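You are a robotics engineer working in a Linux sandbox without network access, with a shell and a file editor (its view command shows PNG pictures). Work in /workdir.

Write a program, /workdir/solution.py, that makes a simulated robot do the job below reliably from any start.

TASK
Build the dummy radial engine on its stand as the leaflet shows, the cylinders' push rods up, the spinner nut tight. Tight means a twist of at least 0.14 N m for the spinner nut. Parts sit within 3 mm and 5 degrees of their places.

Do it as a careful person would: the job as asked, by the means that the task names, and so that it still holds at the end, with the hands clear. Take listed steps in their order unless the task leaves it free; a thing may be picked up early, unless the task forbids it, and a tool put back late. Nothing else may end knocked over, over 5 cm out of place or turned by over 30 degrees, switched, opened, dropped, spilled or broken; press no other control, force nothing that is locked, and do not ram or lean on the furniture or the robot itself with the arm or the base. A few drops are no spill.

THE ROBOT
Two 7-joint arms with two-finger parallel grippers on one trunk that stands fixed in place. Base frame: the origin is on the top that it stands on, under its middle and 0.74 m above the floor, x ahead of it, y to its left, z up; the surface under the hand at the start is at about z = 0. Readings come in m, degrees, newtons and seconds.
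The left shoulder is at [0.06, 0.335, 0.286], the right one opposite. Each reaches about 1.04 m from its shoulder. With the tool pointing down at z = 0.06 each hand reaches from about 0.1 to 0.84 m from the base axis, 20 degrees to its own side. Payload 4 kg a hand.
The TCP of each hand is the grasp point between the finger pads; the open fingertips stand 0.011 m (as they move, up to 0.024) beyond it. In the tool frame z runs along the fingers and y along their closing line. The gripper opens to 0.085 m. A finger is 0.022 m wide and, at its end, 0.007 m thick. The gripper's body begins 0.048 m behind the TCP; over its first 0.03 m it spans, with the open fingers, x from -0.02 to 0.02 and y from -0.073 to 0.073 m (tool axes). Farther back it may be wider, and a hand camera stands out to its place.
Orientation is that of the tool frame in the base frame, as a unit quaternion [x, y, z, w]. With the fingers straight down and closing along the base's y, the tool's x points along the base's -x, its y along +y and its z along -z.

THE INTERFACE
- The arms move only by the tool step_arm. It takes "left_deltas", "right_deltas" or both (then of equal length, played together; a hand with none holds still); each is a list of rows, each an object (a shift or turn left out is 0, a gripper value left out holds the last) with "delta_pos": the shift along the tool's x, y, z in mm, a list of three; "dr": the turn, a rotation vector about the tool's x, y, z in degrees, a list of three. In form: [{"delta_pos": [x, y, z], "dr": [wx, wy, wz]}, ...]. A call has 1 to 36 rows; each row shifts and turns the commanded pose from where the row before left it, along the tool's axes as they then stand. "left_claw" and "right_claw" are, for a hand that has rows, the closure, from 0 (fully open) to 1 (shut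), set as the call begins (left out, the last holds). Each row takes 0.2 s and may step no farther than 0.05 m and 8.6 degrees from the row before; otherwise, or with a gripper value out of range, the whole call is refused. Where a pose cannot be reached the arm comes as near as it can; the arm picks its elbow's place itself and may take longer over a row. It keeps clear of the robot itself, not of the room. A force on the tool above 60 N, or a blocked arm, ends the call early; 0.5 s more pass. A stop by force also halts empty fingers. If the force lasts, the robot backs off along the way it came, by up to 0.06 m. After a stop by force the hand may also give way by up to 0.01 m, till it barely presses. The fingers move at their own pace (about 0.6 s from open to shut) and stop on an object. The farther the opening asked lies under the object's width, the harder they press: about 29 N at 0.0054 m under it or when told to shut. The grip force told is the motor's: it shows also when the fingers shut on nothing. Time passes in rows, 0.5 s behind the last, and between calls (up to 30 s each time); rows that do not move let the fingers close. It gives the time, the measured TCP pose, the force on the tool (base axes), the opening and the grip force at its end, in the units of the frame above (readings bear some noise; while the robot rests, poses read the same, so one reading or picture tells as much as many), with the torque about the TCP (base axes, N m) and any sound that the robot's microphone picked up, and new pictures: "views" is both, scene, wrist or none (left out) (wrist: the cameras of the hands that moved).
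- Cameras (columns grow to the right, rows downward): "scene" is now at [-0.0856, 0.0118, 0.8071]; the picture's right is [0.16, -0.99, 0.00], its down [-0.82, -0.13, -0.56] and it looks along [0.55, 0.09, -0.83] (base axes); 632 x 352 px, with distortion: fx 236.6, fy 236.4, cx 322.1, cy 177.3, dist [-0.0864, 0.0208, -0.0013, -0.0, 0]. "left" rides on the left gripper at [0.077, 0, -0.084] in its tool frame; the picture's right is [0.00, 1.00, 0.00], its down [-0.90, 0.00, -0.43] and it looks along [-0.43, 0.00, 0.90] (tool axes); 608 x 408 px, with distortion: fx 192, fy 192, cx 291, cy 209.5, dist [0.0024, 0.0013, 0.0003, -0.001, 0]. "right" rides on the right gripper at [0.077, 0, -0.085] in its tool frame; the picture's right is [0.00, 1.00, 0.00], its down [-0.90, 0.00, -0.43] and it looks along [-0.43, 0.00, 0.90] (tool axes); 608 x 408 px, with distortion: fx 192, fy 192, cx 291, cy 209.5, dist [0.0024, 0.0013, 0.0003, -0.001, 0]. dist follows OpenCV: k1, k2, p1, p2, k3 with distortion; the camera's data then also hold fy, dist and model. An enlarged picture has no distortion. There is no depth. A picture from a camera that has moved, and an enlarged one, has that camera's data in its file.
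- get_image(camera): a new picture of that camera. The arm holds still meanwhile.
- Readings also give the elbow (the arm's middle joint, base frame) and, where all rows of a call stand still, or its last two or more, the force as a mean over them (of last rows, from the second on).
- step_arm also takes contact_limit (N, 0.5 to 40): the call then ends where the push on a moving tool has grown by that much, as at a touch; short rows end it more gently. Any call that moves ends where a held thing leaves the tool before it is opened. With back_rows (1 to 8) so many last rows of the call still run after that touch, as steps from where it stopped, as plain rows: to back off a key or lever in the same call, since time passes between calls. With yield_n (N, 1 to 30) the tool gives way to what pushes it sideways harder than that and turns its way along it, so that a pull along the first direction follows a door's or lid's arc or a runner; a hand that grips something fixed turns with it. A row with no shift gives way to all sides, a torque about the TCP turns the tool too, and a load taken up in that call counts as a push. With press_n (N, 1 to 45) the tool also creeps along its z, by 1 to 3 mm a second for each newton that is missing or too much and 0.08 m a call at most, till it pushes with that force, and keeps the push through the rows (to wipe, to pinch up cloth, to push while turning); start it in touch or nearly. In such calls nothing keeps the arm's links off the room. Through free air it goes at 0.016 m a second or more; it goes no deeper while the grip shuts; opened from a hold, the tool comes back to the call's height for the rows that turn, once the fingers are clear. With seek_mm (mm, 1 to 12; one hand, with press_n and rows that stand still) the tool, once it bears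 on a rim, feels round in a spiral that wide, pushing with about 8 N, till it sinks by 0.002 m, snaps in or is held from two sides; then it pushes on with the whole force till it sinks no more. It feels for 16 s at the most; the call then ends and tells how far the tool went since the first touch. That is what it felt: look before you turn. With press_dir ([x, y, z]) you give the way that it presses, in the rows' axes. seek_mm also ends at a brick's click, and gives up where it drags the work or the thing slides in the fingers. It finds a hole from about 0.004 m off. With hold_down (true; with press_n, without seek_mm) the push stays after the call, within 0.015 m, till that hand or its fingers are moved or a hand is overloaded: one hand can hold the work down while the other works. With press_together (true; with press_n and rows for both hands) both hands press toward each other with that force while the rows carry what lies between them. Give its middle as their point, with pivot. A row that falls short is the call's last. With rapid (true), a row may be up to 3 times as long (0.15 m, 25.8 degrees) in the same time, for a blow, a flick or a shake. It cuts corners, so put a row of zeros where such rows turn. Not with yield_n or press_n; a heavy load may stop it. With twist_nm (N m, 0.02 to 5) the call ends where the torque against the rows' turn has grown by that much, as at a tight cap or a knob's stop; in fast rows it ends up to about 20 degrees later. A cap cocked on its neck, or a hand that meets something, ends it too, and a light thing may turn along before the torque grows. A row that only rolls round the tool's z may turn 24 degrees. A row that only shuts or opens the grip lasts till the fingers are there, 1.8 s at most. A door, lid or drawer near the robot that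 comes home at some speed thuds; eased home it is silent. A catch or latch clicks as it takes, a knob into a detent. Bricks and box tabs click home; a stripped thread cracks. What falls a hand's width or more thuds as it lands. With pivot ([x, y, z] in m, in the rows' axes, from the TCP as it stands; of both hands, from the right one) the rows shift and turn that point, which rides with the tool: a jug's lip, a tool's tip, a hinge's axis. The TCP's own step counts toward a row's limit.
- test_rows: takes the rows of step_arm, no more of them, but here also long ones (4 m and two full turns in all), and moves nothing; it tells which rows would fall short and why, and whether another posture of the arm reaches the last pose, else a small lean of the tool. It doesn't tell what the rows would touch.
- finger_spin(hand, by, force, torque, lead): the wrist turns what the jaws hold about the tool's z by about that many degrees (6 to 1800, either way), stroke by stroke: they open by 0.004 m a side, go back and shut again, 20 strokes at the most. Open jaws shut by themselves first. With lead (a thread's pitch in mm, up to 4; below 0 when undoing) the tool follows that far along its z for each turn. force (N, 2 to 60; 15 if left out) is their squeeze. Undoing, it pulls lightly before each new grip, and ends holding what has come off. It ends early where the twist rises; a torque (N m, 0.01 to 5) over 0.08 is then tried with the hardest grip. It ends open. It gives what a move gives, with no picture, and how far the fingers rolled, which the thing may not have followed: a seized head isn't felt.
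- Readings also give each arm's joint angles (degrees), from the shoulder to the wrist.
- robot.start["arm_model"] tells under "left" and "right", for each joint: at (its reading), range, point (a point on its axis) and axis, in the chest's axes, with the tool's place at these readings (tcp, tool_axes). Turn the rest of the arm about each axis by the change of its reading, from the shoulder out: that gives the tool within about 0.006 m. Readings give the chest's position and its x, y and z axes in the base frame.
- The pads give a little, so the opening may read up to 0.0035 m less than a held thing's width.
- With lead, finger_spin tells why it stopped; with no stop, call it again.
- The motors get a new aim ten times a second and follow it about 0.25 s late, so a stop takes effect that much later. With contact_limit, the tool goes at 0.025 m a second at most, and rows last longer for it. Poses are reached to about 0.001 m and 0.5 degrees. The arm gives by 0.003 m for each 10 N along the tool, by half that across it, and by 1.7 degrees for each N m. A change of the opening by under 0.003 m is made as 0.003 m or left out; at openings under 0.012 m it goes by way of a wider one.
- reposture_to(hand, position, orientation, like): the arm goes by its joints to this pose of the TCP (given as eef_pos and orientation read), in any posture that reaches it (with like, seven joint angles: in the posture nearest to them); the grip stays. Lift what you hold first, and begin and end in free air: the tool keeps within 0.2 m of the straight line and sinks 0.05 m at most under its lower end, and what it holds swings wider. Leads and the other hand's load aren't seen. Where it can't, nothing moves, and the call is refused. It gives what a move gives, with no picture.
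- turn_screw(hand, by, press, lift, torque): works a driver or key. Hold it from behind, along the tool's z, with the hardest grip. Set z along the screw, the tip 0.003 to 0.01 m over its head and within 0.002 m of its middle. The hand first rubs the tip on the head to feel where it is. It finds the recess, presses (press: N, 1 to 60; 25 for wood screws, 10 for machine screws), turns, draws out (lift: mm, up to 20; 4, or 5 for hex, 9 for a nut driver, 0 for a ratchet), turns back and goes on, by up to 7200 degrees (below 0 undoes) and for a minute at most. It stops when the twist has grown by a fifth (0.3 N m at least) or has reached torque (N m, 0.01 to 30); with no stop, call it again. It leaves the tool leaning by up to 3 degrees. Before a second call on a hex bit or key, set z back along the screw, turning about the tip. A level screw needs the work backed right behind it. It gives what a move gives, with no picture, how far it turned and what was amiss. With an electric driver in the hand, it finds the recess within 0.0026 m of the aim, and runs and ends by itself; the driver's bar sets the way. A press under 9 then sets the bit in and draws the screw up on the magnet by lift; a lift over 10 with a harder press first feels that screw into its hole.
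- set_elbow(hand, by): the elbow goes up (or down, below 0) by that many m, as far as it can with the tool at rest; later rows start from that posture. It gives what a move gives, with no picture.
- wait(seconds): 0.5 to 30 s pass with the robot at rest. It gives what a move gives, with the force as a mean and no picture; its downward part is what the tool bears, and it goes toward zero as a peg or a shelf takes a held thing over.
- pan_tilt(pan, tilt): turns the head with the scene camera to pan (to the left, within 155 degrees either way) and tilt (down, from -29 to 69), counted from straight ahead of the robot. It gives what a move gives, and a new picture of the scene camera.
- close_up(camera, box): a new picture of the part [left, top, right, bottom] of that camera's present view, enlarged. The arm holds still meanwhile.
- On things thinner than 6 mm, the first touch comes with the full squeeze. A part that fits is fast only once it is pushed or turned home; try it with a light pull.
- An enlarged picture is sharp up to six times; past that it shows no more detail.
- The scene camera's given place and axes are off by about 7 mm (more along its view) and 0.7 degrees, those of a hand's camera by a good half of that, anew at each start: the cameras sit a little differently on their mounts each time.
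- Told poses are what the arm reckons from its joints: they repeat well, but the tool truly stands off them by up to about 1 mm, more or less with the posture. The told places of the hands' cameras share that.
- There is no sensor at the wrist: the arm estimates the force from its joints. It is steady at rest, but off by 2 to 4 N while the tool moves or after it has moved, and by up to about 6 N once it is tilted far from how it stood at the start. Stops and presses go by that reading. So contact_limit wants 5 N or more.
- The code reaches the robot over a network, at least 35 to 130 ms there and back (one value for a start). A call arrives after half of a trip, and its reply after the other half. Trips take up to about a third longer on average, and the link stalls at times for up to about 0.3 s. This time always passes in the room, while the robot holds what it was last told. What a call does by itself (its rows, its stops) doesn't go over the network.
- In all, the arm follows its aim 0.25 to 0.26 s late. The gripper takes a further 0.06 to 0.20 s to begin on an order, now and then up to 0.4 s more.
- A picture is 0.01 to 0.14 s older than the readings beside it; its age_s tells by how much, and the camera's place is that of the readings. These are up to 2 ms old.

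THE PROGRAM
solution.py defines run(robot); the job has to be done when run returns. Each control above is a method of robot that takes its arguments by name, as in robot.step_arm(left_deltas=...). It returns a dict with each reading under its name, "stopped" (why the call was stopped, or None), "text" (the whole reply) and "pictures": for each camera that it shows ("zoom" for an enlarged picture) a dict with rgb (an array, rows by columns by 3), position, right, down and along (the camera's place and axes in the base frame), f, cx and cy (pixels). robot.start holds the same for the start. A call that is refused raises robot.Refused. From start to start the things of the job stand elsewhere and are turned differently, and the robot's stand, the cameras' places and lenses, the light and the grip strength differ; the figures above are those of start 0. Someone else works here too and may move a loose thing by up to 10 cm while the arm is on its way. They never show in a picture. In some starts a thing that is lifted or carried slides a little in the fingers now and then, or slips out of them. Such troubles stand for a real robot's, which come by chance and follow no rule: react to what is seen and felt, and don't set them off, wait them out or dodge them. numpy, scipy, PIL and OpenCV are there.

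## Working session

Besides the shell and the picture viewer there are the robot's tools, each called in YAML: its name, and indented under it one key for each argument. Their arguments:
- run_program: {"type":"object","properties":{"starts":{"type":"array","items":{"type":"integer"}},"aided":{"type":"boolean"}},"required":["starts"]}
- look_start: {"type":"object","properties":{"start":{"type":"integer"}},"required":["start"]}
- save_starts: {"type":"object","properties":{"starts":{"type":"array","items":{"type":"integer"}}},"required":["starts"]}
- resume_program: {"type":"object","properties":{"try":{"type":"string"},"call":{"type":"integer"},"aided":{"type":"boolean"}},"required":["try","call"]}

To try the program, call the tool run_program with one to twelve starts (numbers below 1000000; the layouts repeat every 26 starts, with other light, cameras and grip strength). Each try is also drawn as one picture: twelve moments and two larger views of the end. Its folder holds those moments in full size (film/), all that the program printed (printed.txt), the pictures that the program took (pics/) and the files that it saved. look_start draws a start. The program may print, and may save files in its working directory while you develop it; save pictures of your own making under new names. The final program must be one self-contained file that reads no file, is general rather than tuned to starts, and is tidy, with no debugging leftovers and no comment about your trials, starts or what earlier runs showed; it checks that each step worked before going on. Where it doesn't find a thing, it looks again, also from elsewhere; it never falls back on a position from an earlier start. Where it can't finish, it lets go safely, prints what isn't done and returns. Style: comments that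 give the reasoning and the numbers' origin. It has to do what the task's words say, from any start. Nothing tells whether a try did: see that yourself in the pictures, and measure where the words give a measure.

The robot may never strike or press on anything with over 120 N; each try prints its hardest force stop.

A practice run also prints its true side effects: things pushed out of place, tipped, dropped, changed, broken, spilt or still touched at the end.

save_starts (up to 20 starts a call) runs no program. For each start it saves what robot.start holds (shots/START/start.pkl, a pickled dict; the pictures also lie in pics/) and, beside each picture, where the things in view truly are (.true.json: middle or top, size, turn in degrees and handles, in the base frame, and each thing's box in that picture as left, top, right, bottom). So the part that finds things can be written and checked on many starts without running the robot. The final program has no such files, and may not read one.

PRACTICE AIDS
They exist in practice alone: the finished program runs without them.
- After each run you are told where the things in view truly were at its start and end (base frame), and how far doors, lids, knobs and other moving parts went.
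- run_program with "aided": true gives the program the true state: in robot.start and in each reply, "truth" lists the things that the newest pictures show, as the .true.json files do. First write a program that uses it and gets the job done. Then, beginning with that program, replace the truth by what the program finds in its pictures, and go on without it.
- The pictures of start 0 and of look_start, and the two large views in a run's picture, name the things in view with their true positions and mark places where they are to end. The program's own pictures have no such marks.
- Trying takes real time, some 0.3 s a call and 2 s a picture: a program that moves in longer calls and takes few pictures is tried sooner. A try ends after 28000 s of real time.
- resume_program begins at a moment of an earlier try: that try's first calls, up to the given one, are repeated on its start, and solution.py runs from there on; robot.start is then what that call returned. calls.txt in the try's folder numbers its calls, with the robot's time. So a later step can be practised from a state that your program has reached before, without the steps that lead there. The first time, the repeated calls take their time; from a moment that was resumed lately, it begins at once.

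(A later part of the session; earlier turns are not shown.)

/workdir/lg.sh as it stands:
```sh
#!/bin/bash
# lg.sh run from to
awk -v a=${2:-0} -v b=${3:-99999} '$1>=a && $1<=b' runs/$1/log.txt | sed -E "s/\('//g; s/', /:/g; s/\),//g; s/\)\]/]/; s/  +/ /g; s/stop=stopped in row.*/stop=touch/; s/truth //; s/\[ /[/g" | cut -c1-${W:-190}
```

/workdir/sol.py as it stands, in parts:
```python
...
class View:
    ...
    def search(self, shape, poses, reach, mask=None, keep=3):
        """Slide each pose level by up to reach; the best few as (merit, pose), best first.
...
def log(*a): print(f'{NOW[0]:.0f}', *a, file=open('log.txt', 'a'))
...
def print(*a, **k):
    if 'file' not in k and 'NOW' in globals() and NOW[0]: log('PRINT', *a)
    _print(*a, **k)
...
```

```bash
cd /workdir && for r in runs/03[5-9]_* runs/04*; do if [ -f $r/log.txt ]; then echo "$r: $(grep -a ' square ' $r/log.txt | sed -E 's/.* square (-?[0-9]+) .*yaw (-?[0-9.]+).*/\1(\2)/' | tr '\n' ' ') | $(grep -a ' depth ' $r/log.txt | tail -1 | sed -E 's/ +/ /g' | cut -c1-90) | $(grep -a ' spin ' $r/log.txt | awk '{print $NF}' | tr '\n' ' ')"; fi; done; cat tmp/hr.py; cat dev_common.py | head -120
```

```text
runs/035_start235: 489 square 1.0000000000000002 1.2983179092407227 truth wooden p d=[-0.4  0.3 -6.5] yaw 1.0 tilt 0  | 596 depth [[0.58 0.43 8.46] [0. 0.01 0.02]] [0.5 0.6 1.5] True | 910.0 900.0 181.0 2.0 1.0 
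runs/035_start238: 638 square 1.0000000000000002 1.2050654888153076 truth wooden p d=[-0.1  0.8 -6.5] yaw -179.0 tilt 0  | 724 depth [[-0.07 0.11 7.95] [-0.18 0.14 -0.07]] [ 1.7 -1. 2.7] True | 750.0 900.0 329.0 1.0 1.0 
runs/035_start239: 586 square -1.3246147696727612e-17 1.281779170036316 truth wooden p d=[ 0.  -0.4 -6.5] yaw 180.0 tilt 0  | 714 depth [[0.46 0.09 8.46] [-0. -0.18 -0.12]] [ 2. -0.5 -0.3] True | 910.0 900.0 192.0 1.0 2.0 
runs/035_start240: 425 square 4.652606582448529e-18 1.3212335109710693 truth wooden p d=[ 1.2 -0.3 -6.5] yaw 180.0 tilt 0  | 591 depth [[-0.22 -0.67 8.81] [ 0.07 -0.09 -0.13]] [ 0.2 -1.1 1.1] True | 930.0 900.0 144.0 20.0 2.0 
runs/035_start242: 456 square 1.0 1.27866792678833 truth wooden p d=[-0.3 -0.2 -6.5] yaw 1.0 tilt 0  | 550 depth [[0.03 0. 8.68] [-0. -0. 0.02]] [-2.2 -0.8 -0.4] True | 930.0 900.0 144.0 2.0 0.0 
runs/035_start243: 554 square 1.3372023931907878e-17 1.290818691253662 truth wooden p d=[ 0.1 -0.2 -6.5] yaw 180.0 tilt 0  | 686 depth [[-0.86 -0.39 8.14] [-0.24 0.1 -0.08]] [-1.3 -0.1 1.8] True | 810.0 900.0 302.0 2.0 0.0 
runs/035_start247: 606 square 4.656949733642883e-18 1.257242202758789 truth wooden p d=[-1.1 -0.4 -6.5] yaw 1.0 tilt 0  | 713 depth [[0.3 0.07 7.95] [ 0.04 -0.13 0.02]] [ 0.6 -0.8 0.5] True | 740.0 720.0 508.0 2.0 2.0 
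runs/035_start248: 618 square 0.9999999999999998 1.3477129936218262 truth wooden p d=[ 0.1  0.1 -6.5] yaw 1.0 tilt 0  | 717 depth [[-0.24 -0.36 8.27] [ 0.07 -0.09 0.06]] [-0.5 0.5 0.5] True | 780.0 720.0 515.0 2.0 2.0 
runs/035_start253: 586 square -1.0 1.2492382526397705 truth wooden p d=[-0.6 -0.1 -6.5] yaw 179.0 tilt 0  | 718 depth [[ 0.54 -0.63 7.85] [-0. -0.01 -0.05]] [-0.9 -0.6 -0.1] True | 830.0 900.0 270.0 14.0 1.0 
runs/035_start254: 545 square -1.355405597660185e-17 1.3081347942352295 truth wooden p d=[ 0.2  1.4 -6.5] yaw 0.0 tilt 0  | 647 depth [[-0.42 0.41 7.89] [-0.15 -0.17 -0.2 ]] [0. 0.3 1.2] True | 870.0 720.0 399.0 1.0 1.0 
runs/035_start257: 510 square 1.0 1.3147242069244385 truth wooden p d=[-0.6 -0.  -6.5] yaw -179.0 tilt 0  | 608 depth [[0.06 0.5 8.52] [-0.17 -0.03 0.2 ]] [-0.5 0.7 1.4] True | 940.0 900.0 144.0 2.0 2.0 
runs/035_start259: 605 square 1.0 1.3173246383666992 truth wooden p d=[ 0.9  0.6 -6.5] yaw -179.0 tilt 0  | 853 depth [[ 0.55 -0.66 7.93] [ 0.05 -0.07 -0.06]] [3.2 0.7 1. ] True | 930.0 900.0 144.0 15.0 1.0 
runs/040_start235: -29(1.0) -2(28.0) 73(28.0) 3(-42.0) 3(-42.0) -5(-42.0) -2(-39.0) -89(-39.0) -2(48.0) 73(48.0) 3(-22.0) 3(-22.0) -22(-22.0) -2(-2.0) -2(-2.0)  | 764 depth [[0.55 0.12 8.45] [-0.05 0.1 -0.1 ]] [-0.5 0.7 0. ] True | 720.0 780.0 509.0 2.0 2.0 
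runs/041_start235:  |  | 
runs/042_start1014: 1(-134.0) 71(-134.0) 0(155.0) -70(155.0) 0(-135.0) 0(-135.0)  | 697 depth [[0.04 0.31 8.2 ] [-0.04 -0.13 -0.17]] [ 1.7 -2. 1.7] True | 720.0 840.0 424.0 1.0 0.0 
runs/042_start1016: 1(-134.0) 36(-134.0) 1(-169.0) -35(-169.0) 0(-135.0) 0(-135.0)  | 632 depth [[-0.4 -0.24 8.08] [ 0.02 -0.27 0.08]] [-3. -1.3 1.9] True | 720.0 820.0 450.0 16.0 0.0 
runs/042_start1028: 1(1.0) -5(1.0) -1(5.0) 5(5.0) -1(-1.0) -1(-1.0)  | 674 depth [[0.35 0.12 8.48] [ 0.08 0.1 -0.26]] [ 0.2 -0.3 2.7] True | 720.0 780.0 487.0 2.0 2.0 
runs/042_start1030: 1(1.0) -54(1.0) 0(55.0) 54(55.0) 0(0.0) 0(0.0)  | 821 depth [[-0.12 -0.33 8.37] [-0.11 -0.01 -0.06]] [ 0.5 0.2 -0.9] True | 720.0 950.0 319.0 2.0 1.0 
runs/042_start1035: 1(-179.0) 13(-179.0) 0(168.0) -12(168.0) 0(-180.0) 0(-180.0)  | 678 depth [[ 0.02 -0.31 8.15] [-0.12 0.02 -0.22]] [-0.7 0.2 1.4] True | 720.0 780.0 476.0 2.0 0.0 
runs/042_start1037: 0(-179.0) -87(-179.0) 1(-92.0) 88(-92.0) 0(-180.0) 0(-180.0)  | 658 depth [[-0.32 1.01 8.23] [ 0.09 -0.06 -0.02]] [-0.3 -0.3 1.1] True | 720.0 980.0 286.0 2.0 1.0 
runs/042_start1038: -1(-1.0) -7(-1.0) -1(5.0) 6(5.0) 0(-1.0) -1(-1.0)  | 682 depth [[ 0.82 -0.07 8.65] [ 0.2 -0.19 0.02]] [0.6 0.7 2.6] True | 720.0 780.0 483.0 1.0 2.0 
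runs/042_start1039: 0(-180.0) -6(-180.0) 0(-174.0) 6(-174.0) 0(180.0) 0(180.0)  | 722 depth [[-0.06 0.27 8.15] [-0.08 0.21 0.02]] [-0.3 0.9 2.7] True | 720.0 940.0 333.0 1.0 2.0 
runs/042_start1054: 1(1.0) -19(1.0) 0(20.0) 20(20.0) 0(0.0) 0(0.0)  | 762 depth [[ 0.08 -0.2 8.23] [0.2 0.09 0.08]] [-1.8 1.5 2.3] True | 720.0 780.0 509.0 2.0 2.0 
runs/042_start1080: 1(0.0) -6(0.0) 0(6.0) 6(6.0) 0(0.0) -1(0.0)  | 729 depth [[-0.06 0.52 8.37] [-0.21 0.06 -0.01]] [ 0.8 -1.8 2.1] True | 720.0 780.0 501.0 2.0 1.0 
runs/045_start358: -1(-1.0) -1(-1.0) -1(-1.0)  | 694 depth [[-0.58 0.61 6.69] [-0.16 -0.02 -0.15]] [-1.5 -1.2 0.4] True | 720.0 750.0 516.0 1.0 0.0 
runs/046_start362:  | 459 depth [[-0.05 -0.45 0.97] [-0.07 0.04 -0.15]] [-0.6 -0.6 6.9] True | 
runs/046_start363:  | 318 depth [[-0.56 0.17 0.41] [-0.13 0.09 -0.1 ]] [ 0.9 -0.2 7. ] True | 
runs/046_start368: -1(180.0) -1(180.0) -1(180.0)  | 791 depth [[-0.71 0.71 8.53] [ 0. 0.01 -0.05]] [-0.4 -2.3 0.6] True | 720.0 890.0 389.0 12.0 0.0 
runs/046_start371: 0(-179.0) 1(-179.0) 1(-179.0)  | 758 depth [[-0.63 0.47 8.66] [ 0.11 -0.15 0.04]] [ 0. -0.3 0.3] True | 720.0 820.0 450.0 2.0 2.0 
runs/046_start372: 1(1.0) 0(1.0) 0(1.0)  | 764 depth [[-1.12 0.05 8.34] [-0.2 0.18 -0.11]] [-0.1 -1.1 0.3] True | 720.0 930.0 322.0 15.0 1.0 
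runs/046_start373: -1(179.0) -1(179.0) -1(179.0)  | 690 depth [[-0.46 -0.62 8.28] [-0.01 0.02 -0.08]] [-0.7 -0.5 2.8] True | 720.0 790.0 476.0 1.0 1.0 
runs/046_start376: 0(-1.0) -1(-1.0) -1(-1.0)  | 796 depth [[-0.72 0.39 7.55] [ 0.16 -0.02 0.05]] [0.1 0.8 1.5] True | 720.0 850.0 410.0 1.0 2.0 
runs/046_start377: 2(2.0) 0(0.0) -1(0.0) -1(0.0)  | 780 depth [[-0.1 -0.76 8.19] [-0.2 0.17 -0.07]] [-1.8 -1.7 -0.4] True | 720.0 880.0 399.0 20.0 0.0 
runs/046_start378: 0(0.0) 0(0.0) -1(0.0)  | 784 depth [[-0.29 0.95 8.15] [ 0.24 0.09 -0.15]] [ 1.4 1. -0.7] True | 720.0 910.0 322.0 2.0 2.0 
runs/046_start381: 0(0.0) -1(0.0) -1(0.0)  | 644 depth [[0.36 0.13 7.62] [ 0.01 -0.25 0.06]] [-0.3 2.2 0. ] True | 720.0 890.0 373.0 16.0 1.0 
runs/046_start383: 1(-179.0) 1(-179.0) -27(153.0)  | 737 depth [[ 0.65 -0.2 6.07] [0.13 0.21 1.44]] [-2.5 -4.7 10.5] True | 720.0 890.0 373.0 1.0 0.0 
runs/046_start384: 1(1.0) 1(1.0) 1(1.0)  | 684 depth [[-0.09 0.31 8.21] [-0.24 0.09 -0.14]] [ 0.8 -0.2 1. ] True | 720.0 860.0 398.0 19.0 1.0 

def run(robot):
    job = restore(SNAP, robot)
    job.__dict__.setdefault('plan', None); job.planner.__dict__.setdefault('failed', [])
    try:
        for _ in range(min(NSTEPS, 13 - len(job.bench.fitted))): job.advance()
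        print('ok')
    except (Setback, Unfinished) as e: print('Not finished', e)

# ---- DEV
import pickle, json
np.set_printoptions(suppress=True, linewidth=160)
COUNT = [0]
def show(view, items, tag, scale=2):
    im = cv2.resize(view.rgb[..., ::-1], None, fx=scale, fy=scale, interpolation=cv2.INTER_CUBIC)
    for k, (shape, pose) in enumerate(items):
        _, px, _ = view.expected_edges(shape, pose)
        for u, v in (px + 0.5) * scale - 0.5:
            cv2.circle(im, (int(round(u * 16)), int(round(v * 16))), 14, [(0, 255, 255), (255, 0, 255), (255, 255, 0)][k % 3], -1, cv2.LINE_AA, 4)
    COUNT[0] += 1
    cv2.imwrite(f'v{COUNT[0]:03d}_{tag}.jpg', im)
def fmt(p):
    s = step_of(p); return f'[{(s[:3]/MM).round(2)} {(s[3:]/DEG).round(2)}]'
def st(arm, tag=''):
    r = arm.cell.reading
    log(f'{tag} z={arm.pose[2,3]/MM:.1f} off={fmt(inv(arm.aim)@arm.pose)} F={arm.force} w={arm.opening/MM:.1f} stop={r["stopped"]}')
def room1():
    return Room(shift(.4506, .2067, .043) @ about('z', -90), shift(.474, -.072, 0) @ about('z', 7) @ shift(y=.0965),
                about('z', 180), [(-1.2, -0.44), (0.3, 0.45)])
def log(*a): print(f'{NOW[0]:.0f}', *a, file=open('log.txt', 'a'))
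NOW = [0]; TRUTH = []
MOUNT0 = frame((.077, 0, -.085), Rotation.from_matrix(np.array([[0, 1, 0], [-.9026, 0, -.4305], [-.4305, 0, .9026]]).T).as_matrix())
def log_bias(arm, view):
    T = view.tool
    open('bias.txt', 'a').write(f'{arm.side} {arm.aim[:3,3].round(3)} cam-aim {((T-arm.aim)[:3,3]/MM).round(2)} read-aim {((arm.pose-arm.aim)[:3,3]/MM).round(2)} rot {(step_of(inv(arm.aim)@T)[3:]/DEG).round(2)}\n')
NAMES = dict(zip(('finned cylinder', 'crankcase cover', 'ignition ring', 'drive hub', 'wooden propeller', 'propeller washer', 'spinner nut'), list(dict.fromkeys(STEPS))))
def true_things(k):
    import glob
    T = {}
    for f in glob.glob(f'/workdir/shots/{k % 26}/pics/*.true.json'):
        for t in json.load(open(f))['things']: T[(t['name'], tuple(t['centre']))] = t
    out = []
    for t in T.values():
        kind = NAMES.get(t['name'])
        if kind:
            p = about('z', t['yaw']) @ kind.rests[0]
            out.append(Thing(kind, frame(np.r_[t['centre'][:2] - apply(p, kind.shape.middle)[:2], 0]) @ p))
    return out, [t for t in T.values() if t['name'] == 'leaflet'][0]

def keep(tag, name, view, pose, **more):
    COUNT[0] += 1
    pickle.dump(dict(tag=tag, name=name, png=cv2.imencode('.png', view.rgb)[1], f=view.f, centre=view.centre, pose=view.pose, tool=getattr(view, 'tool', None),
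                     screens=[(s.solids, p) for s, p in view.screens], guess=pose, **more), open(f'k{COUNT[0]:03d}_{tag}.pkl', 'wb'))
def kept(path):
    d = pickle.load(open(path, 'rb')); P = d['pose']
    v = View(dict(rgb=cv2.imdecode(d['png'], 1), f=d['f'], cx=d['centre'][0], cy=d['centre'][1], position=P[:3, 3], right=P[:3, 0], down=P[:3, 1], along=P[:3, 2]))
    v.tool, v.screens = d['tool'], [(Shape(s), p) for s, p in d['screens']]
    d['kind'] = {k.name: k for k in STEPS}.get(d['name'])
    return v, d
def resumed(robot, k):
    now = robot.start
    class Fake: start = {**pickle.load(open(f'/workdir/shots/{k}/start.pkl', 'rb')), **{a: b for a, b in now.items() if a != 'pictures'}}
    cell = Cell(Fake); cell.robot = robot
    return cell
def extra(r):
    return {k: v for k, v in r.items() if not k.startswith(('left_', 'right_', 'chest', 'head', 'text', 'pictures'))}
def six(a): return nudge(np.array(a) * np.repeat([MM, DEG], 3))
RIVALS = []

SHARES = []
def log_share(s): SHARES.append(float(round(s, 2)))
def log_bias(arm, view): pass
def truth_near(kind, p):
    c = [t for t in TRUTH if kind is None or NAMES.get(t['name']) is kind]
    if not c: return ''
    t = min(c, key=lambda t: norm(np.array(t['centre']) - p))
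    return f"truth {t['name'][:8]} d={((p - t['centre']) / MM).round(1)} yaw {t['yaw']} tilt {t['tilt']}"
def log_survey(bench, view, open_table, queue):
    im = view.rgb[..., ::-1].copy(); im[~open_table] //= 2
    for t in bench.things:
        for u in view.expected_edges(t.kind.shape, t.pose)[1][::3]: cv2.circle(im, tuple(np.clip(u, -999, 999).round().astype(int)), 0, (255, 255, 0), -1)
    for p, s in queue: cv2.circle(im, tuple(view.project(p).round().astype(int)), int(s * view.scale(p) / 2) + 3, (0, 255, 255), 1)
    COUNT[0] += 1; cv2.imwrite(f'v{COUNT[0]:03d}_survey.jpg', im); log('survey', COUNT[0], len(queue))
def log_found(view, blob, thing, hint=None):
    keep('found', thing.kind.name if thing else None, view, thing.pose if thing else None, blob=cv2.imencode('.png', blob.astype(np.uint8))[1], truth=list(TRUTH), hint=hint and (hint.kind.name, hint.pose, hint.sure))
    at = thing.middle if thing else view.on_level(np.argwhere(blob).mean(0)[::-1], .012)
    log('found', COUNT[0], thing and f'{thing.kind.name} yaw {heading(thing.pose[:3, 0]):.0f} up {thing.pose[2,2]:.2f} m {thing.merit:.2f}', at.round(3), RIVALS, truth_near(None, at))
def log_plan(p): log('PLAN', p.thing.kind.name, p.arm.side, p.thing.middle.round(3), *(('span', round(p.grasp.span/MM), 'leans', np.round(p.grasp.leans), 'open', round(p.opening/MM), 'cost', round(p.cost), 'fetch' * p.fetch, 'drawn' * (len(p.way) > 3)) if p.grasp else ('DRAG', (p.way[2] - p.way[1])[:2, 3].round(3))))
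def log_held(arm, view, expected, pose, merit):
    keep('held', arm.load.name, view, expected, truth=list(TRUTH), fit=pose)
    log('held', COUNT[0], arm.load.name, round(merit, 2), fmt(inv(view.tool @ frame(arm.held[:3, 3])) @ pose @ frame(rotation=arm.held[:3, :3].T)), f'w={arm.opening/MM:.1f}', truth_near(arm.load, apply(pose, arm.load.shape.middle)))
def log_fitted(view, part, pose, share):
    show(view, [(part.kind.shape, pose)], 'fitted', 1)
    log('FITTED', COUNT[0], part.kind.name, round(share, 2), fmt(inv(part.pose) @ pose), truth_near(part.kind, part.middle))
_call = Cell.call
def call(self, tool, **a):
    r = _call(self, tool, **a); NOW[0] = r.get('t', NOW[0])
    if NOW[0] > 2200: raise RuntimeError('dev cutoff')
    if r.get('truth') and r.get('pictures'): TRUTH[:] = r['truth']['things'] if isinstance(r['truth'], dict) else r['truth']
    if r.get('stopped') and 'contact_limit' not in a or 'sound' in r and r['sound']: log('!', tool, r.get('stopped'), r.get('sound'), [(a.aim[:3, 3].round(3), a.pose[:3, 3].round(3), round(a.opening, 3), a.load.name) for a in self.arms if a.load])
    return r
Cell.call = call
_print = print
def print(*a, **k):
    if 'file' not in k and 'NOW' in globals() and NOW[0]: log('PRINT', *a)
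    _print(*a, **k)
# ---- snapshots
import sys, io
CALLS = [0]
_consts = lambda: {**{'K' + k.name: k for k in STEPS}, **{'S' + k.name: k.shape for k in STEPS}, 'PEG': PEG, 'STAND': STAND}
class _P(pickle.Pickler):
    def persistent_id(self, o):
        if o is ROBOT[0]: return 'robot'
        if isinstance(o, (Kind, Shape)): return next((n for n, v in _consts().items() if v is o), None)
        if isinstance(o, (Job, Cell, Arm, Head, Bench, Planner, Room, Thing, Plan, Grasp, Chain)): return None
    def reducer_override(self, o):
        if isinstance(o, type) and o.__name__ in ('Job', 'Cell', 'Arm', 'Head', 'Bench', 'Planner', 'Room', 'Thing', 'Plan', 'Grasp', 'Chain', 'Shape'):
            return eval, ('__import__("builtins")._CLS["%s"]' % o.__name__,)
        return NotImplemented
class _U(pickle.Unpickler):
    def persistent_load(self, n): return ROBOT[0] if n == 'robot' else _consts()[n]
ROBOT = [object()]
def snapshot(job):
    ROBOT[0] = job.cell.robot
    try:
        with open(f's{CALLS[0]:03d}.pkl', 'wb') as f: _P(f).dump(job)
    except Exception as e: log('snapshot failed', repr(e))
def restore(path, robot=None):
```

```bash
cd /workdir && W=210 ./lg.sh 046_start363 300 520 | grep -av "glide margin" | head -70; grep -a "span 63" runs/*/log.txt | cut -c1-170 | awk -F: '{print $1}' | sort | uniq -c
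```

```text
304 shut z=31.2 off=[[0.15 -0.03 -0.34] [0.04 0.11 -0.2 ]] F=[-0.1 -1. 0.6] w=26.0 stop=None
312 held 51 cylinder 1.34 [[-0.26 0.07 -0.63] [0.05 -0.38 -0.33]] w=26.0 finned c d=[0.3 0.6 -0.1] yaw -90.0 tilt 0
318 depth [[-0.56 0.17 0.41] [-0.13 0.09 -0.1 ]] [0.9 -0.2 7. ] True
321 FITTED 52 cylinder 0.8 [[-0.33 0.56 0.72] [0.54 0.06 -0.65]] finned c d=[0. -0.4 0.3] yaw -90.0 tilt 0
322 PLAN cylinder left [0.892 0.156 0.015] span 63 leans [30.] open 79 cost 126 fetch 
328 survey 53 1
328 found 54 cylinder yaw -120 up 1.00 m 2.32 [0.891 0.158 0.015] [cyl:3.37 cyl:3.06 spi:2.04] finned c d=[0.6 -0.3 0.4] yaw -120.0 tilt 0
336 shut z=26.5 off=[[0.37 -0.03 -0.22] [0.02 -0.15 -0.01]] F=[0. -0.8 0.2] w=63.1 stop=None
338 ! step_arm stopped in row 5 (left hand): the held thing left the tool; the commanded pose is now the measured one None [(array([0.886, 0.16 , 0.026] array([0.886, 0.16 , 0.106] 0.0, 'cylinder']
338 PRINT Setback: the cylinder slipped out.
344 survey 55 2
344 found 56 cylinder yaw -87 up -0.00 m 2.16 [0.92 0.131 0.013] [cyl:2.91 cyl:2.67 cyl:2.41] finned c d=[0.7 0. -0.2] yaw -86.0 tilt 90
344 found 57 None [1.113 0.108 0.012] [] wing str d=[-7.1 -36.9 -38. ] yaw -180.0 tilt 0
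344 PLAN cylinder left [0.92 0.131 0.013] span 63 leans [45. 45.] open 79 cost 260 fetch 
355 survey 58 1
355 found 59 cylinder yaw -86 up -0.00 m 2.38 [0.92 0.132 0.013] [cyl:3.43 cyl:2.68 cov:1.85] finned c d=[0.6 0.8 -0.1] yaw -86.0 tilt 90
362 shut z=22.6 off=[[-0.13 -0.17 -0.15] [0.04 -0.08 0.01]] F=[-0.2 -1. -0.2] w=63.1 stop=None
364 ! step_arm stopped in row 4 (left hand): the held thing left the tool; the commanded pose is now the measured one None [(array([0.912, 0.131, 0.023] array([0.912, 0.132, 0.102] 0.023, 'cylinder']
364 PRINT Setback: the cylinder slipped out.
371 survey 60 2
371 found 61 None [1.121 0.092 0.012] [] wing str d=[1.2 -53. -38. ] yaw -180.0 tilt 0
371 found 62 None [1.12 -0.083 0.012] [cov:1.57 cov:1.38 cyl:1.34] long win d=[101.8 -89.5 -5. ] yaw 180.0 tilt 0
381 survey 63 1
381 found 64 cylinder yaw -116 up -0.00 m 1.83 [0.962 0.133 0.013] [cyl:2.58 cyl:2.44 cyl:2.42] finned c d=[1.5 -3.1 -1.1] yaw -119.0 tilt 177
388 survey 65 3
388 found 66 None [1.136 0.097 0.012] [] wing str d=[15.8 -48. -38. ] yaw -180.0 tilt 0
388 found 67 None [1.119 -0.081 0.012] [cov:1.69 cov:1.46 cyl:1.43] long win d=[100.7 -87.9 -5. ] yaw 180.0 tilt 0
398 head 0.55 [13.4 -1.3 0. ]
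398 survey 68 0
405 survey 69 0
410 survey 70 4
410 found 71 None [1.126 0.089 0.012] [] finned c d=[166. -46.7 -2. ] yaw -119.0 tilt 177
410 found 72 drive hub yaw -0 up 1.00 m 1.51 [1.211 0.135 0.006] [dri:2.41 spi:2.29 spi:2.18] finned c d=[250.8 -0.7 -8. ] yaw -119.0 tilt 177
410 found 73 None [1.119 -0.083 0.012] [cov:1.66 cyl:1.48 cov:1.48] finned c d=[159.2 -218.9 -2. ] yaw -119.0 tilt 177
410 found 74 None [1.28 0.131 0.012] [] finned c d=[319.7 -5.1 -2. ] yaw -119.0 tilt 177
423 survey 75 0
430 survey 76 0
440 survey 77 5
440 found 78 None [1.12 -0.078 0.012] [cov:1.59 cov:1.55 cyl:1.49] finned c d=[159.6 -214.1 -2. ] yaw -119.0 tilt 177
440 found 79 None [1.123 0.1 0.012] [] finned c d=[163.3 -36. -2. ] yaw -119.0 tilt 177
440 found 80 None [1.255 -0.063 0.012] [cyl:1.8 cyl:1.78 cov:1.74] finned c d=[294.8 -198.5 -2. ] yaw -119.0 tilt 177
440 found 81 None [1.216 -0.332 0.012] [] finned c d=[256.2 -467.6 -2. ] yaw -119.0 tilt 177
440 found 82 None [1.278 0.132 0.012] [] finned c d=[318. -3.8 -2. ] yaw -119.0 tilt 177
440 PRINT Not finished: no cylinder can be found and reached. Still to be fitted: cylinder, cover, ignition ring, drive hub, propeller, washer, spinner nut.
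      2 runs/019_start17/log.txt
      3 runs/019_start19/log.txt
      1 runs/019_start2/log.txt
      1 runs/020_start45/log.txt
      1 runs/020_start54/log.txt
      1 runs/020_start6/log.txt
      3 runs/020_start7/log.txt
      1 runs/020_start8/log.txt
      1 runs/027_start7/log.txt
      1 runs/028_start18/log.txt
      2 runs/028_start45/log.txt
      1 runs/028_start54/log.txt
      1 runs/028_start6/log.txt
      1 runs/028_start7/log.txt
      1 runs/033_start11/log.txt
      3 runs/033_start13/log.txt
      1 runs/033_start14/log.txt
      1 runs/033_start16/log.txt
      1 runs/033_start21/log.txt
      7 runs/033_start22/log.txt
      1 runs/033_start23/log.txt
      1 runs/033_start24/log.txt
      1 runs/033_start25/log.txt
      1 runs/033_start9/log.txt
      1 runs/034_start208/log.txt
      1 runs/034_start210/log.txt
      2 runs/034_start219/log.txt
      1 runs/034_start225/log.txt
      2 runs/034_start227/log.txt
      1 runs/034_start230/log.txt
      1 runs/034_start231/log.txt
      1 runs/034_start232/log.txt
      1 runs/035_start240/log.txt
      1 runs/035_start243/log.txt
      4 runs/035_start247/log.txt
      1 runs/035_start253/log.txt
      1 runs/035_start254/log.txt
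      1 runs/035_start257/log.txt
      1 runs/035_start259/log.txt
      1 runs/042_start1014/log.txt
      1 runs/042_start1016/log.txt
      2 runs/042_start1030/log.txt
      1 runs/042_start1035/log.txt
      1 runs/042_start1037/log.txt
      1 runs/042_start1038/log.txt
      1 runs/042_start1039/log.txt
      1 runs/045_start358/log.txt
      1 runs/046_start362/log.txt
      2 runs/046_start363/log.txt
      1 runs/046_start371/log.txt
      1 runs/046_start373/log.txt
      4 runs/046_start377/log.txt
      1 runs/046_start381/log.txt
      1 runs/046_start383/log.txt
      2 runs/046_start384/log.txt
```

```bash
cd /workdir && cat > tmp/gripstats.py <<'E'
import glob,re,collections
S=collections.defaultdict(lambda:[0,0,0,[]])
for f in sorted(glob.glob('runs/0[234]*/log.txt')):
    if int(f[5:8])<27: continue
    plan=None;key=None
    for l in open(f,errors='ignore'):
        m=re.search(r'PLAN (.+?) (left|right) \[(.*?)\] span (\d+) leans \[(.*?)\]',l)
        if m: plan=(m[1],int(m[4]),[float(x) for x in m[5].split()]); key=None
        if ' shut ' in l and plan:
            key=(plan[0],plan[1] if plan[0]=='cylinder' else 0,len(plan[2]), int(abs(plan[2][0])) if plan[0] in('cylinder',) else 0); S[key][0]+=1; t0=int(l.split()[0])
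        if 'slipped out' in l and key: S[key][1]+=1; S[key][3].append((f[5:-8],int(l.split()[0])-t0)); key=None
        if 'fingers missed' in l and key: S[key][2]+=1; key=None
for k in sorted(S): print(k,S[k][:3],S[k][3][:8])
E
python tmp/gripstats.py
```

```text
('cover', 0, 1, 0) [73, 3, 2] [('028_start4', 3), ('033_start21', 2), ('033_start21', 7)]
('cylinder', 26, 1, 0) [428, 2, 7] [('035_start238', 2), ('046_start372', 3)]
('cylinder', 26, 1, 15) [80, 0, 3] []
('cylinder', 26, 1, 30) [39, 2, 0] [('028_start45', 3), ('046_start383', 9)]
('cylinder', 26, 1, 45) [7, 0, 0] []
('cylinder', 26, 1, 60) [2, 0, 0] []
('cylinder', 26, 2, 0) [2, 0, 0] []
('cylinder', 26, 2, 30) [3, 0, 0] []
('cylinder', 26, 2, 45) [1, 0, 0] []
('cylinder', 63, 1, 0) [26, 0, 1] []
('cylinder', 63, 1, 15) [13, 0, 2] []
('cylinder', 63, 1, 30) [12, 1, 0] [('046_start363', 2)]
('cylinder', 63, 1, 45) [3, 0, 0] []
('cylinder', 63, 2, 45) [1, 1, 0] [('046_start363', 2)]
('drive hub', 0, 1, 0) [87, 3, 2] [('028_start5', 7), ('034_start208', 5), ('046_start362', 5)]
('ignition ring', 0, 1, 0) [71, 1, 2] [('035_start247', 1)]
('propeller', 0, 1, 0) [71, 1, 0] [('033_start25', 18)]
('spinner nut', 0, 1, 0) [81, 2, 0] [('028_start8', 1), ('042_start1035', 1)]
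('spinner nut', 0, 2, 0) [163, 11, 6] [('028_start54', 1), ('028_start54', 8), ('033_start11', 8), ('033_start25', 4), ('035_start253', 14), ('035_start259', 1), ('042_start1014', 3), ('045_start358', 5)]
('washer', 0, 1, 0) [66, 0, 0] []
```

```bash
cd /workdir && ls runs/046_start363/s*.pkl; sed -n 120,200p dev_common.py; cat t_rim.py | head -50; cat t_sim.py
```

```text
runs/046_start363/s047.pkl
runs/046_start363/s072.pkl
runs/046_start363/s093.pkl
runs/046_start363/s118.pkl
runs/046_start363/s142.pkl
runs/046_start363/s163.pkl
runs/046_start363/s184.pkl
runs/046_start363/s206.pkl
runs/046_start363/s215.pkl
runs/046_start363/s231.pkl
def restore(path, robot=None):
    import builtins
    builtins._CLS = globals()
    class Dead: Refused = ValueError
    ROBOT[0] = robot or Dead
    job = _U(open(path, 'rb')).load()
    NOW[0] = job.cell.reading['t']
    if robot: job.cell.reading.update({a: b for a, b in robot.start.items() if a != 'arm_model'})
    return job
_call2 = Cell.call
def call2(self, tool, **a):
    try: r = _call2(self, tool, **a)
    except Setback:
        if tool == 'reposture_to': log('REFUSED', a['hand'], self.reading[a['hand'] + '_joint angles'], np.round(a['like'], 1).tolist(), 'other', self.reading[{'left': 'right', 'right': 'left'}[a['hand']] + '_joint angles'])
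        raise
    CALLS[0] += 1
    return r
Cell.call = call2
"""which nut poses near the rim have a plan: t_rim.py layout nfitted"""
import sys; from t_sim import *
def setup(k, nfit, things=None):
    rng = np.random.default_rng(k); robot = Fake(k, rng); cell = Cell(robot); p, table, bounds = ST[k]; all_things, lf = true_things(k)
    stand = frame(p - [.002, 0, 0]) @ about('z', round(heading(table[:3, 1]) / 5) * 5); table = about('z', heading(stand[:3, 0]) - 90)
    leaflet = frame(np.r_[lf['centre'][:2], 0]) @ about('z', lf['yaw'] + 180) @ shift(y=.0965)
    b = np.array(bounds); y = stand[:3, 3] @ table[:3, 1]; b[:, 1] = y - .25, y + .635
    cell.room = Room(stand, leaflet, table, b); job = W['job'] = Job(cell)
    for kind in STEPS[:nfit]: job.bench.fitted.append(Thing(kind, job.planner.seats(kind)[0]))
    if nfit > 10: cell.room.posts.append((0.118, 0.125))
    job.bench.things = [t for t in all_things if t.kind in STEPS[nfit:] and t.kind is not NUT]
    for t in job.bench.things: t.merit = 2.3
    job.bench.peg = [(PEG, frame(t.pose[:3, 3] * [1, 1, 0])) for t in all_things if t.kind is WASHER]
    return job
def describe(p): return p and (p.arm.side, 'DRAG' if p.grasp is None else (round(p.grasp.span / MM), np.round(p.grasp.leans).tolist(), len(p.way), round(p.cost)))
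if __name__ == '__main__':
    for nfit in 0, 12:
        job = setup(14, nfit); print(job.room.stand[:3, 3])
        for rest in NUT.rests[:2]:
            for dx in -.002, 0, .002:
                nut = Thing(NUT, NUT.lying(about('z', -35) @ rest, np.array([.311 + dx, .195])), 2.3); job.bench.things.append(nut)
                print(nfit, round(rest[2, 2], 2), dx, describe(job.planner.plan([nut])), len(list(job.planner.options(nut, job.bench.obstacles(but=nut)))))
                job.bench.things.remove(nut)
"""Kinematic stand-in for the robot: finds planning dead ends. usage: t_sim.py first last [pslip] [v]"""
import pickle, time, sys, copy, traceback
import importlib, os
sol = importlib.import_module(os.environ.get('SOL', 'sol'))
globals().update({k: v for k, v in vars(sol).items() if not k.startswith('__')})
import builtins; print = builtins.print
ST = pickle.load(open('/workdir/tmp/stands.pkl', 'rb'))
EV = []; W = {}
class Lost(Exception): pass
for n in 'log st log_held log_fitted snapshot log_survey'.split(): setattr(sol, n, lambda *a, **k: None)
sol.print = lambda *a: EV.append('<' + ' '.join(map(str, a)).replace('Setback: ', '').replace('the ', '')[:60] + '>')
def log_plan(p):
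    g = p.grasp
    EV.append(f"{p.thing.kind.name[:4]}{'' if p.arm is W['job'].builder else '(H)'}" + ('DRAG' if g is None else f"{g.leans[0]:+.0f}{'F' * p.fetch}{'' if g.rights else 'L'}{'d' * (len(p.way) > 3)}" + f"@{p.goal[0][0,3]:.2f},{p.goal[0][1,3]:.2f}" * p.fetch))
sol.log_plan = log_plan
Cell.call = sol._call
def free_place(kind, pose, others):
    room = W['true']; body = apply(pose, kind.shape.cloud)
    pts = np.vstack([apply(t.pose, t.kind.shape.cloud) for t in others] + [apply(room.stand, FOOT.cloud)] + [apply(p, s.cloud) for s, p in W['peg']])
    feet = min(norm((body - a.chain.points[1])[:, :2], axis=1).min() for a in W['job'].cell.arms)
    return (KDTree(pts).query(body)[0].min() > 0.004 and FOOT.gap(apply(inv(room.stand), body)).min() > .002 and STAND.gap(apply(inv(room.stand), body)).min() > 0.002
            and room.gap(body).min() > 0 and feet > 0.06 and room.inside_table(body).min() > -0.01)
class Fake:
    class Refused(Exception): pass
    def __init__(s, k, rng):
        s.start = pickle.load(open(f'/workdir/shots/{k}/start.pkl', 'rb')); s.rng = rng; s.t = 0; s.slip_at = None
        s.r = {a: b for a, b in s.start.items() if a != 'pictures'}
    def arm(s, side): return W['job'].cell.arms[side == 'right']
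    def put(s, side, q):
        T = s.arm(side).chain.forward(q[None])[0][0]
        s.r.update({side + '_joint angles': np.degrees(q), side + '_eef_pos': T[:3, 3], side + '_orientation': Rotation.from_matrix(T[:3, :3]).as_quat()})
        return T
    def reply(s, **k): return {**s.r, 't': s.t, 'stopped': None, 'text': '', **k}
    def tick(s, side, dt, T):
        s.t += dt; arm = s.arm(side)
        if s.slip_at and arm.load and s.t > s.slip_at:
            s.slip_at = None; kind = arm.load; at = T @ arm.held; room = W['true']; h = at[2, 3]
            r = room.from_stand(at[:3, 3])
            if r < 0.1:
                if h < 0.09 and r < .045 or r < 0.006: return False       # on its way in
                EV.append('[ENGINE]'); return False
            if room.inside_table(at[:3, 3]) < 0: raise Lost(f'fell off ({kind.name})')
            for n in range(200):
                rest = kind.rests[s.rng.integers(len(kind.rests))] if h > 0.05 and s.rng.random() < .6 else kind.rests[0 if kind is NUT else -1 if kind is WASHER else 0]
                if kind is WASHER: rest = kind.rests[1]
                pose = kind.lying(about('z', s.rng.uniform(0, 360)) @ rest, at[:2, 3] + s.rng.normal(0, (0.2 if kind is NUT else 0.1) * h + n * .0003, 2))
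                if free_place(kind, pose, W['things']): break
            W['things'].append(Thing(kind, pose, 2.3)); s.r[side + '_gripper_width'] = 0.0
            EV.append(f'[slip up={pose[2,2]:.1f} {pose[:2,3].round(2)}]'); return True
    def reposture_to(s, hand, position, orientation, like):
        arm = s.arm(hand); q0 = arm.posture; T = frame(position, Rotation.from_quat(orientation).as_matrix())
        q = arm.chain.settle(np.radians(like)[None] + s.rng.normal(0, 1.5 * DEG, 7), T, 5)[0][0]
        for qq in np.linspace(q0, q, 11)[1:]:
            if s.tick(hand, (np.abs(q - q0).max() / DEG / 20 + .8) / 10, s.put(hand, qq)): return s.reply(stopped='the held thing left the tool')
        job = W['job']; p = job.plan
        if p and not arm.load and W['moves'] and p.thing.kind is not WASHER and s.rng.random() < 0.08:
            true = min(W['things'], key=lambda t: norm(t.middle - p.thing.middle), default=None)
            for _ in range(50 if true and true.kind is not WASHER else 0):
                pose = frame(about('z', s.rng.uniform(0, 360))[:3, 0] * s.rng.uniform(.03, .1) + true.middle) @ about('z', s.rng.uniform(-15, 15)) @ frame(-true.middle) @ true.pose
                mid = apply(pose, true.kind.shape.middle)
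                if (free_place(true.kind, pose, [t for t in W['things'] if t is not true]) and W['true'].from_stand(mid) > .11 and W['true'].inside_table(mid) > .04 and W['true'].gap(mid) > .02):
                    true.pose = pose; W['moves'] -= 1; EV.append(f'[moved {true.kind.name[:4]} {mid[:2].round(2)}]'); break
        return s.reply()
    def step_arm(s, **a):
        side = 'left' if 'left_deltas' in a else 'right'; arm = s.arm(side); q = arm.posture; T = arm.aim; p = W['job'].plan
        if side + '_claw' in a:
            w = 0.085 * (1 - a[side + '_claw']); s.t += .6
            if w == 0 and p and p.grasp:
                true = [t for t in W['things'] if norm(t.middle - p.thing.middle) < .005]
                if true:
                    W['things'].remove(true[0]); w = p.grasp.span
                    s.slip_at = s.t + s.rng.uniform(1, 8) if s.rng.random() < W['pslip'] else None
            s.r[side + '_gripper_width'] = w
        for row in a[side + '_deltas']:
            T = T @ nudge(np.r_[np.array(row.get('delta_pos', [0, 0, 0])) * MM, np.array(row.get('dr', [0, 0, 0])) * DEG])
            qq, ok = arm.chain.settle(q[None], T, 5)
            if not ok[0] or (qq[0] < arm.chain.low).any() or (qq[0] > arm.chain.high).any(): return s.reply(text='out of reach')
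            q = qq[0]
            if s.tick(side, 0.5 if 'contact_limit' in a else 0.2, s.put(side, q)): return s.reply(stopped='the held thing left the tool')
        s.t += .5
        return s.reply()
    def finger_spin(s, **a): s.t += 50; s.slip_at = None; return s.reply(stopped='twist', **{'fingers rolled': 3})
    def wait(s, seconds): s.t += seconds; return s.reply()
def survey(self, camera, around, radius, again=None):
    if isinstance(camera, Head): radius, sure = 0.9, False
    else: radius, sure = max(radius, .1), True
    near = lambda t: norm(t.middle - around) < radius
    same = lambda a, b: a.kind is b.kind and norm(a.pose - b.pose) < .01
    if sure: self.things = [t for t in self.things if t is not again and (not near(t) or any(same(t, u) for u in W['things']))]
    self.things += [Thing(t.kind, t.pose, 2.3, sure) for t in W['things'] if near(t) and not any(same(t, u) for u in self.things)]
    self.peg = W['peg']
Bench.survey = survey; Bench.refine_leaflet = lambda *a: None; Arm.look = lambda *a: None; Head.align = lambda *a: None
def calibrate(self, engine, guess):
    poses = [self.pose_to_see(guess[:3, 3] + .02 * UP, .3, turn, 30) for turn in range(0, 360, 30)]
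    poses = [p for p in poses if len(self.postures_for([p]))]
    if not poses: raise Setback('no cal')
    self.travel([poses[W['rng'].integers(len(poses))]]); return guess
Arm.calibrate = calibrate
Job.measure_load = Job.is_seated = lambda *a: True
def propeller_turn(self, arm):
    turn, W['turn'] = W.get('turn', 0), 0
    return turn
Job.propeller_turn = propeller_turn
_square = Job.square_up
def square_up(self, arm):
    W['turn'] = W['rng'].uniform(-90, 90); t = self.cell.robot.t
    try: _square(self, arm); EV.append(f'sq{self.cell.robot.t - t:.0f}s')
    except Setback as e: EV.append(f'<SQUARE {e}>'); raise
Job.square_up = square_up
_route = Arm.route
def route(self, *a, **k):
    t0 = time.process_time(); path = _route(self, *a, **k); dt = time.process_time() - t0
    if dt > 3: EV.append(f'(route {dt:.0f}s)')
    return path
Arm.route = route
_let = Job.let_go
def let_go(self, arm, *a):
    p = arm.plan
    if self.bench.things and self.bench.things[-1].pose is p.goal[0]: W['things'].append(Thing(p.thing.kind, p.goal[0], 2.3))
    _let(arm, *a)
Job.let_go = let_go
_drag = Job.drag
def drag(self, plan):
    min(W['things'], key=lambda t: norm(t.middle - plan.thing.middle)).pose = plan.goal[0]; _drag(self, plan)
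Job.drag = drag
def episode(n, pslip):
    k = n % 26; rng = np.random.default_rng(n); EV.clear()
    robot = Fake(k, rng); cell = Cell(robot); p, table, bounds = ST[k]; things, lf = true_things(k)
    stand = frame(p - [.002, 0, 0]) @ about('z', round(heading(table[:3, 1]) / 5) * 5); table = about('z', heading(stand[:3, 0]) - 90)
    leaflet = frame(np.r_[lf['centre'][:2], 0]) @ about('z', lf['yaw'] + 180) @ shift(y=.0965)
    b = np.array(bounds); y = stand[:3, 3] @ table[:3, 1]; b[:, 1] = y - .25, y + .65
    W.update(true=Room(stand, leaflet, table, b), things=things, rng=rng, moves=2, pslip=pslip, peg=[(PEG, frame(t.pose[:3, 3] * [1, 1, 0])) for t in things if t.kind is WASHER])
    b = b.copy(); b[1, 1] = max(y + rng.uniform(.622, .657), *(a.chain.points[1] @ table[:3, 1] + .095 for a in cell.arms)); b[0, 1] += rng.uniform(-.022, .007)
    cell.room = Room(stand, leaflet @ shift(*rng.normal(0, .003, 2)), table, b)
    for a in cell.arms: a.random = np.random.default_rng(n)
    job = W['job'] = Job(cell); t0 = time.process_time()
    try: job.build(); job.withdraw(); res = 'ok'
    except Lost as e: res = f'LOST {e}'
    except (Setback, Unfinished) as e:
        res = f'FAIL {e} ' + str([(t.middle[:2].round(3).tolist(), round(t.pose[2, 2], 1), round(heading(t.pose[:3, 0]))) for t in things if t.kind is job.bench.due]).replace('np.float64', '')
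    except Exception: res = 'CRASH ' + traceback.format_exc()
    odd = sum(e[0] == '<' and 'slipped' not in e for e in EV)
    return f'{n} L{k} {res} odd={odd} n={len(EV)} t={robot.t:.0f} cpu={time.process_time() - t0:.0f} | ' + ' '.join(EV)
if __name__ == '__main__':
    for n in range(int(sys.argv[1]), int(sys.argv[2])): print(episode(n, float(sys.argv[3]) if len(sys.argv) > 3 else 0), flush=True)
```

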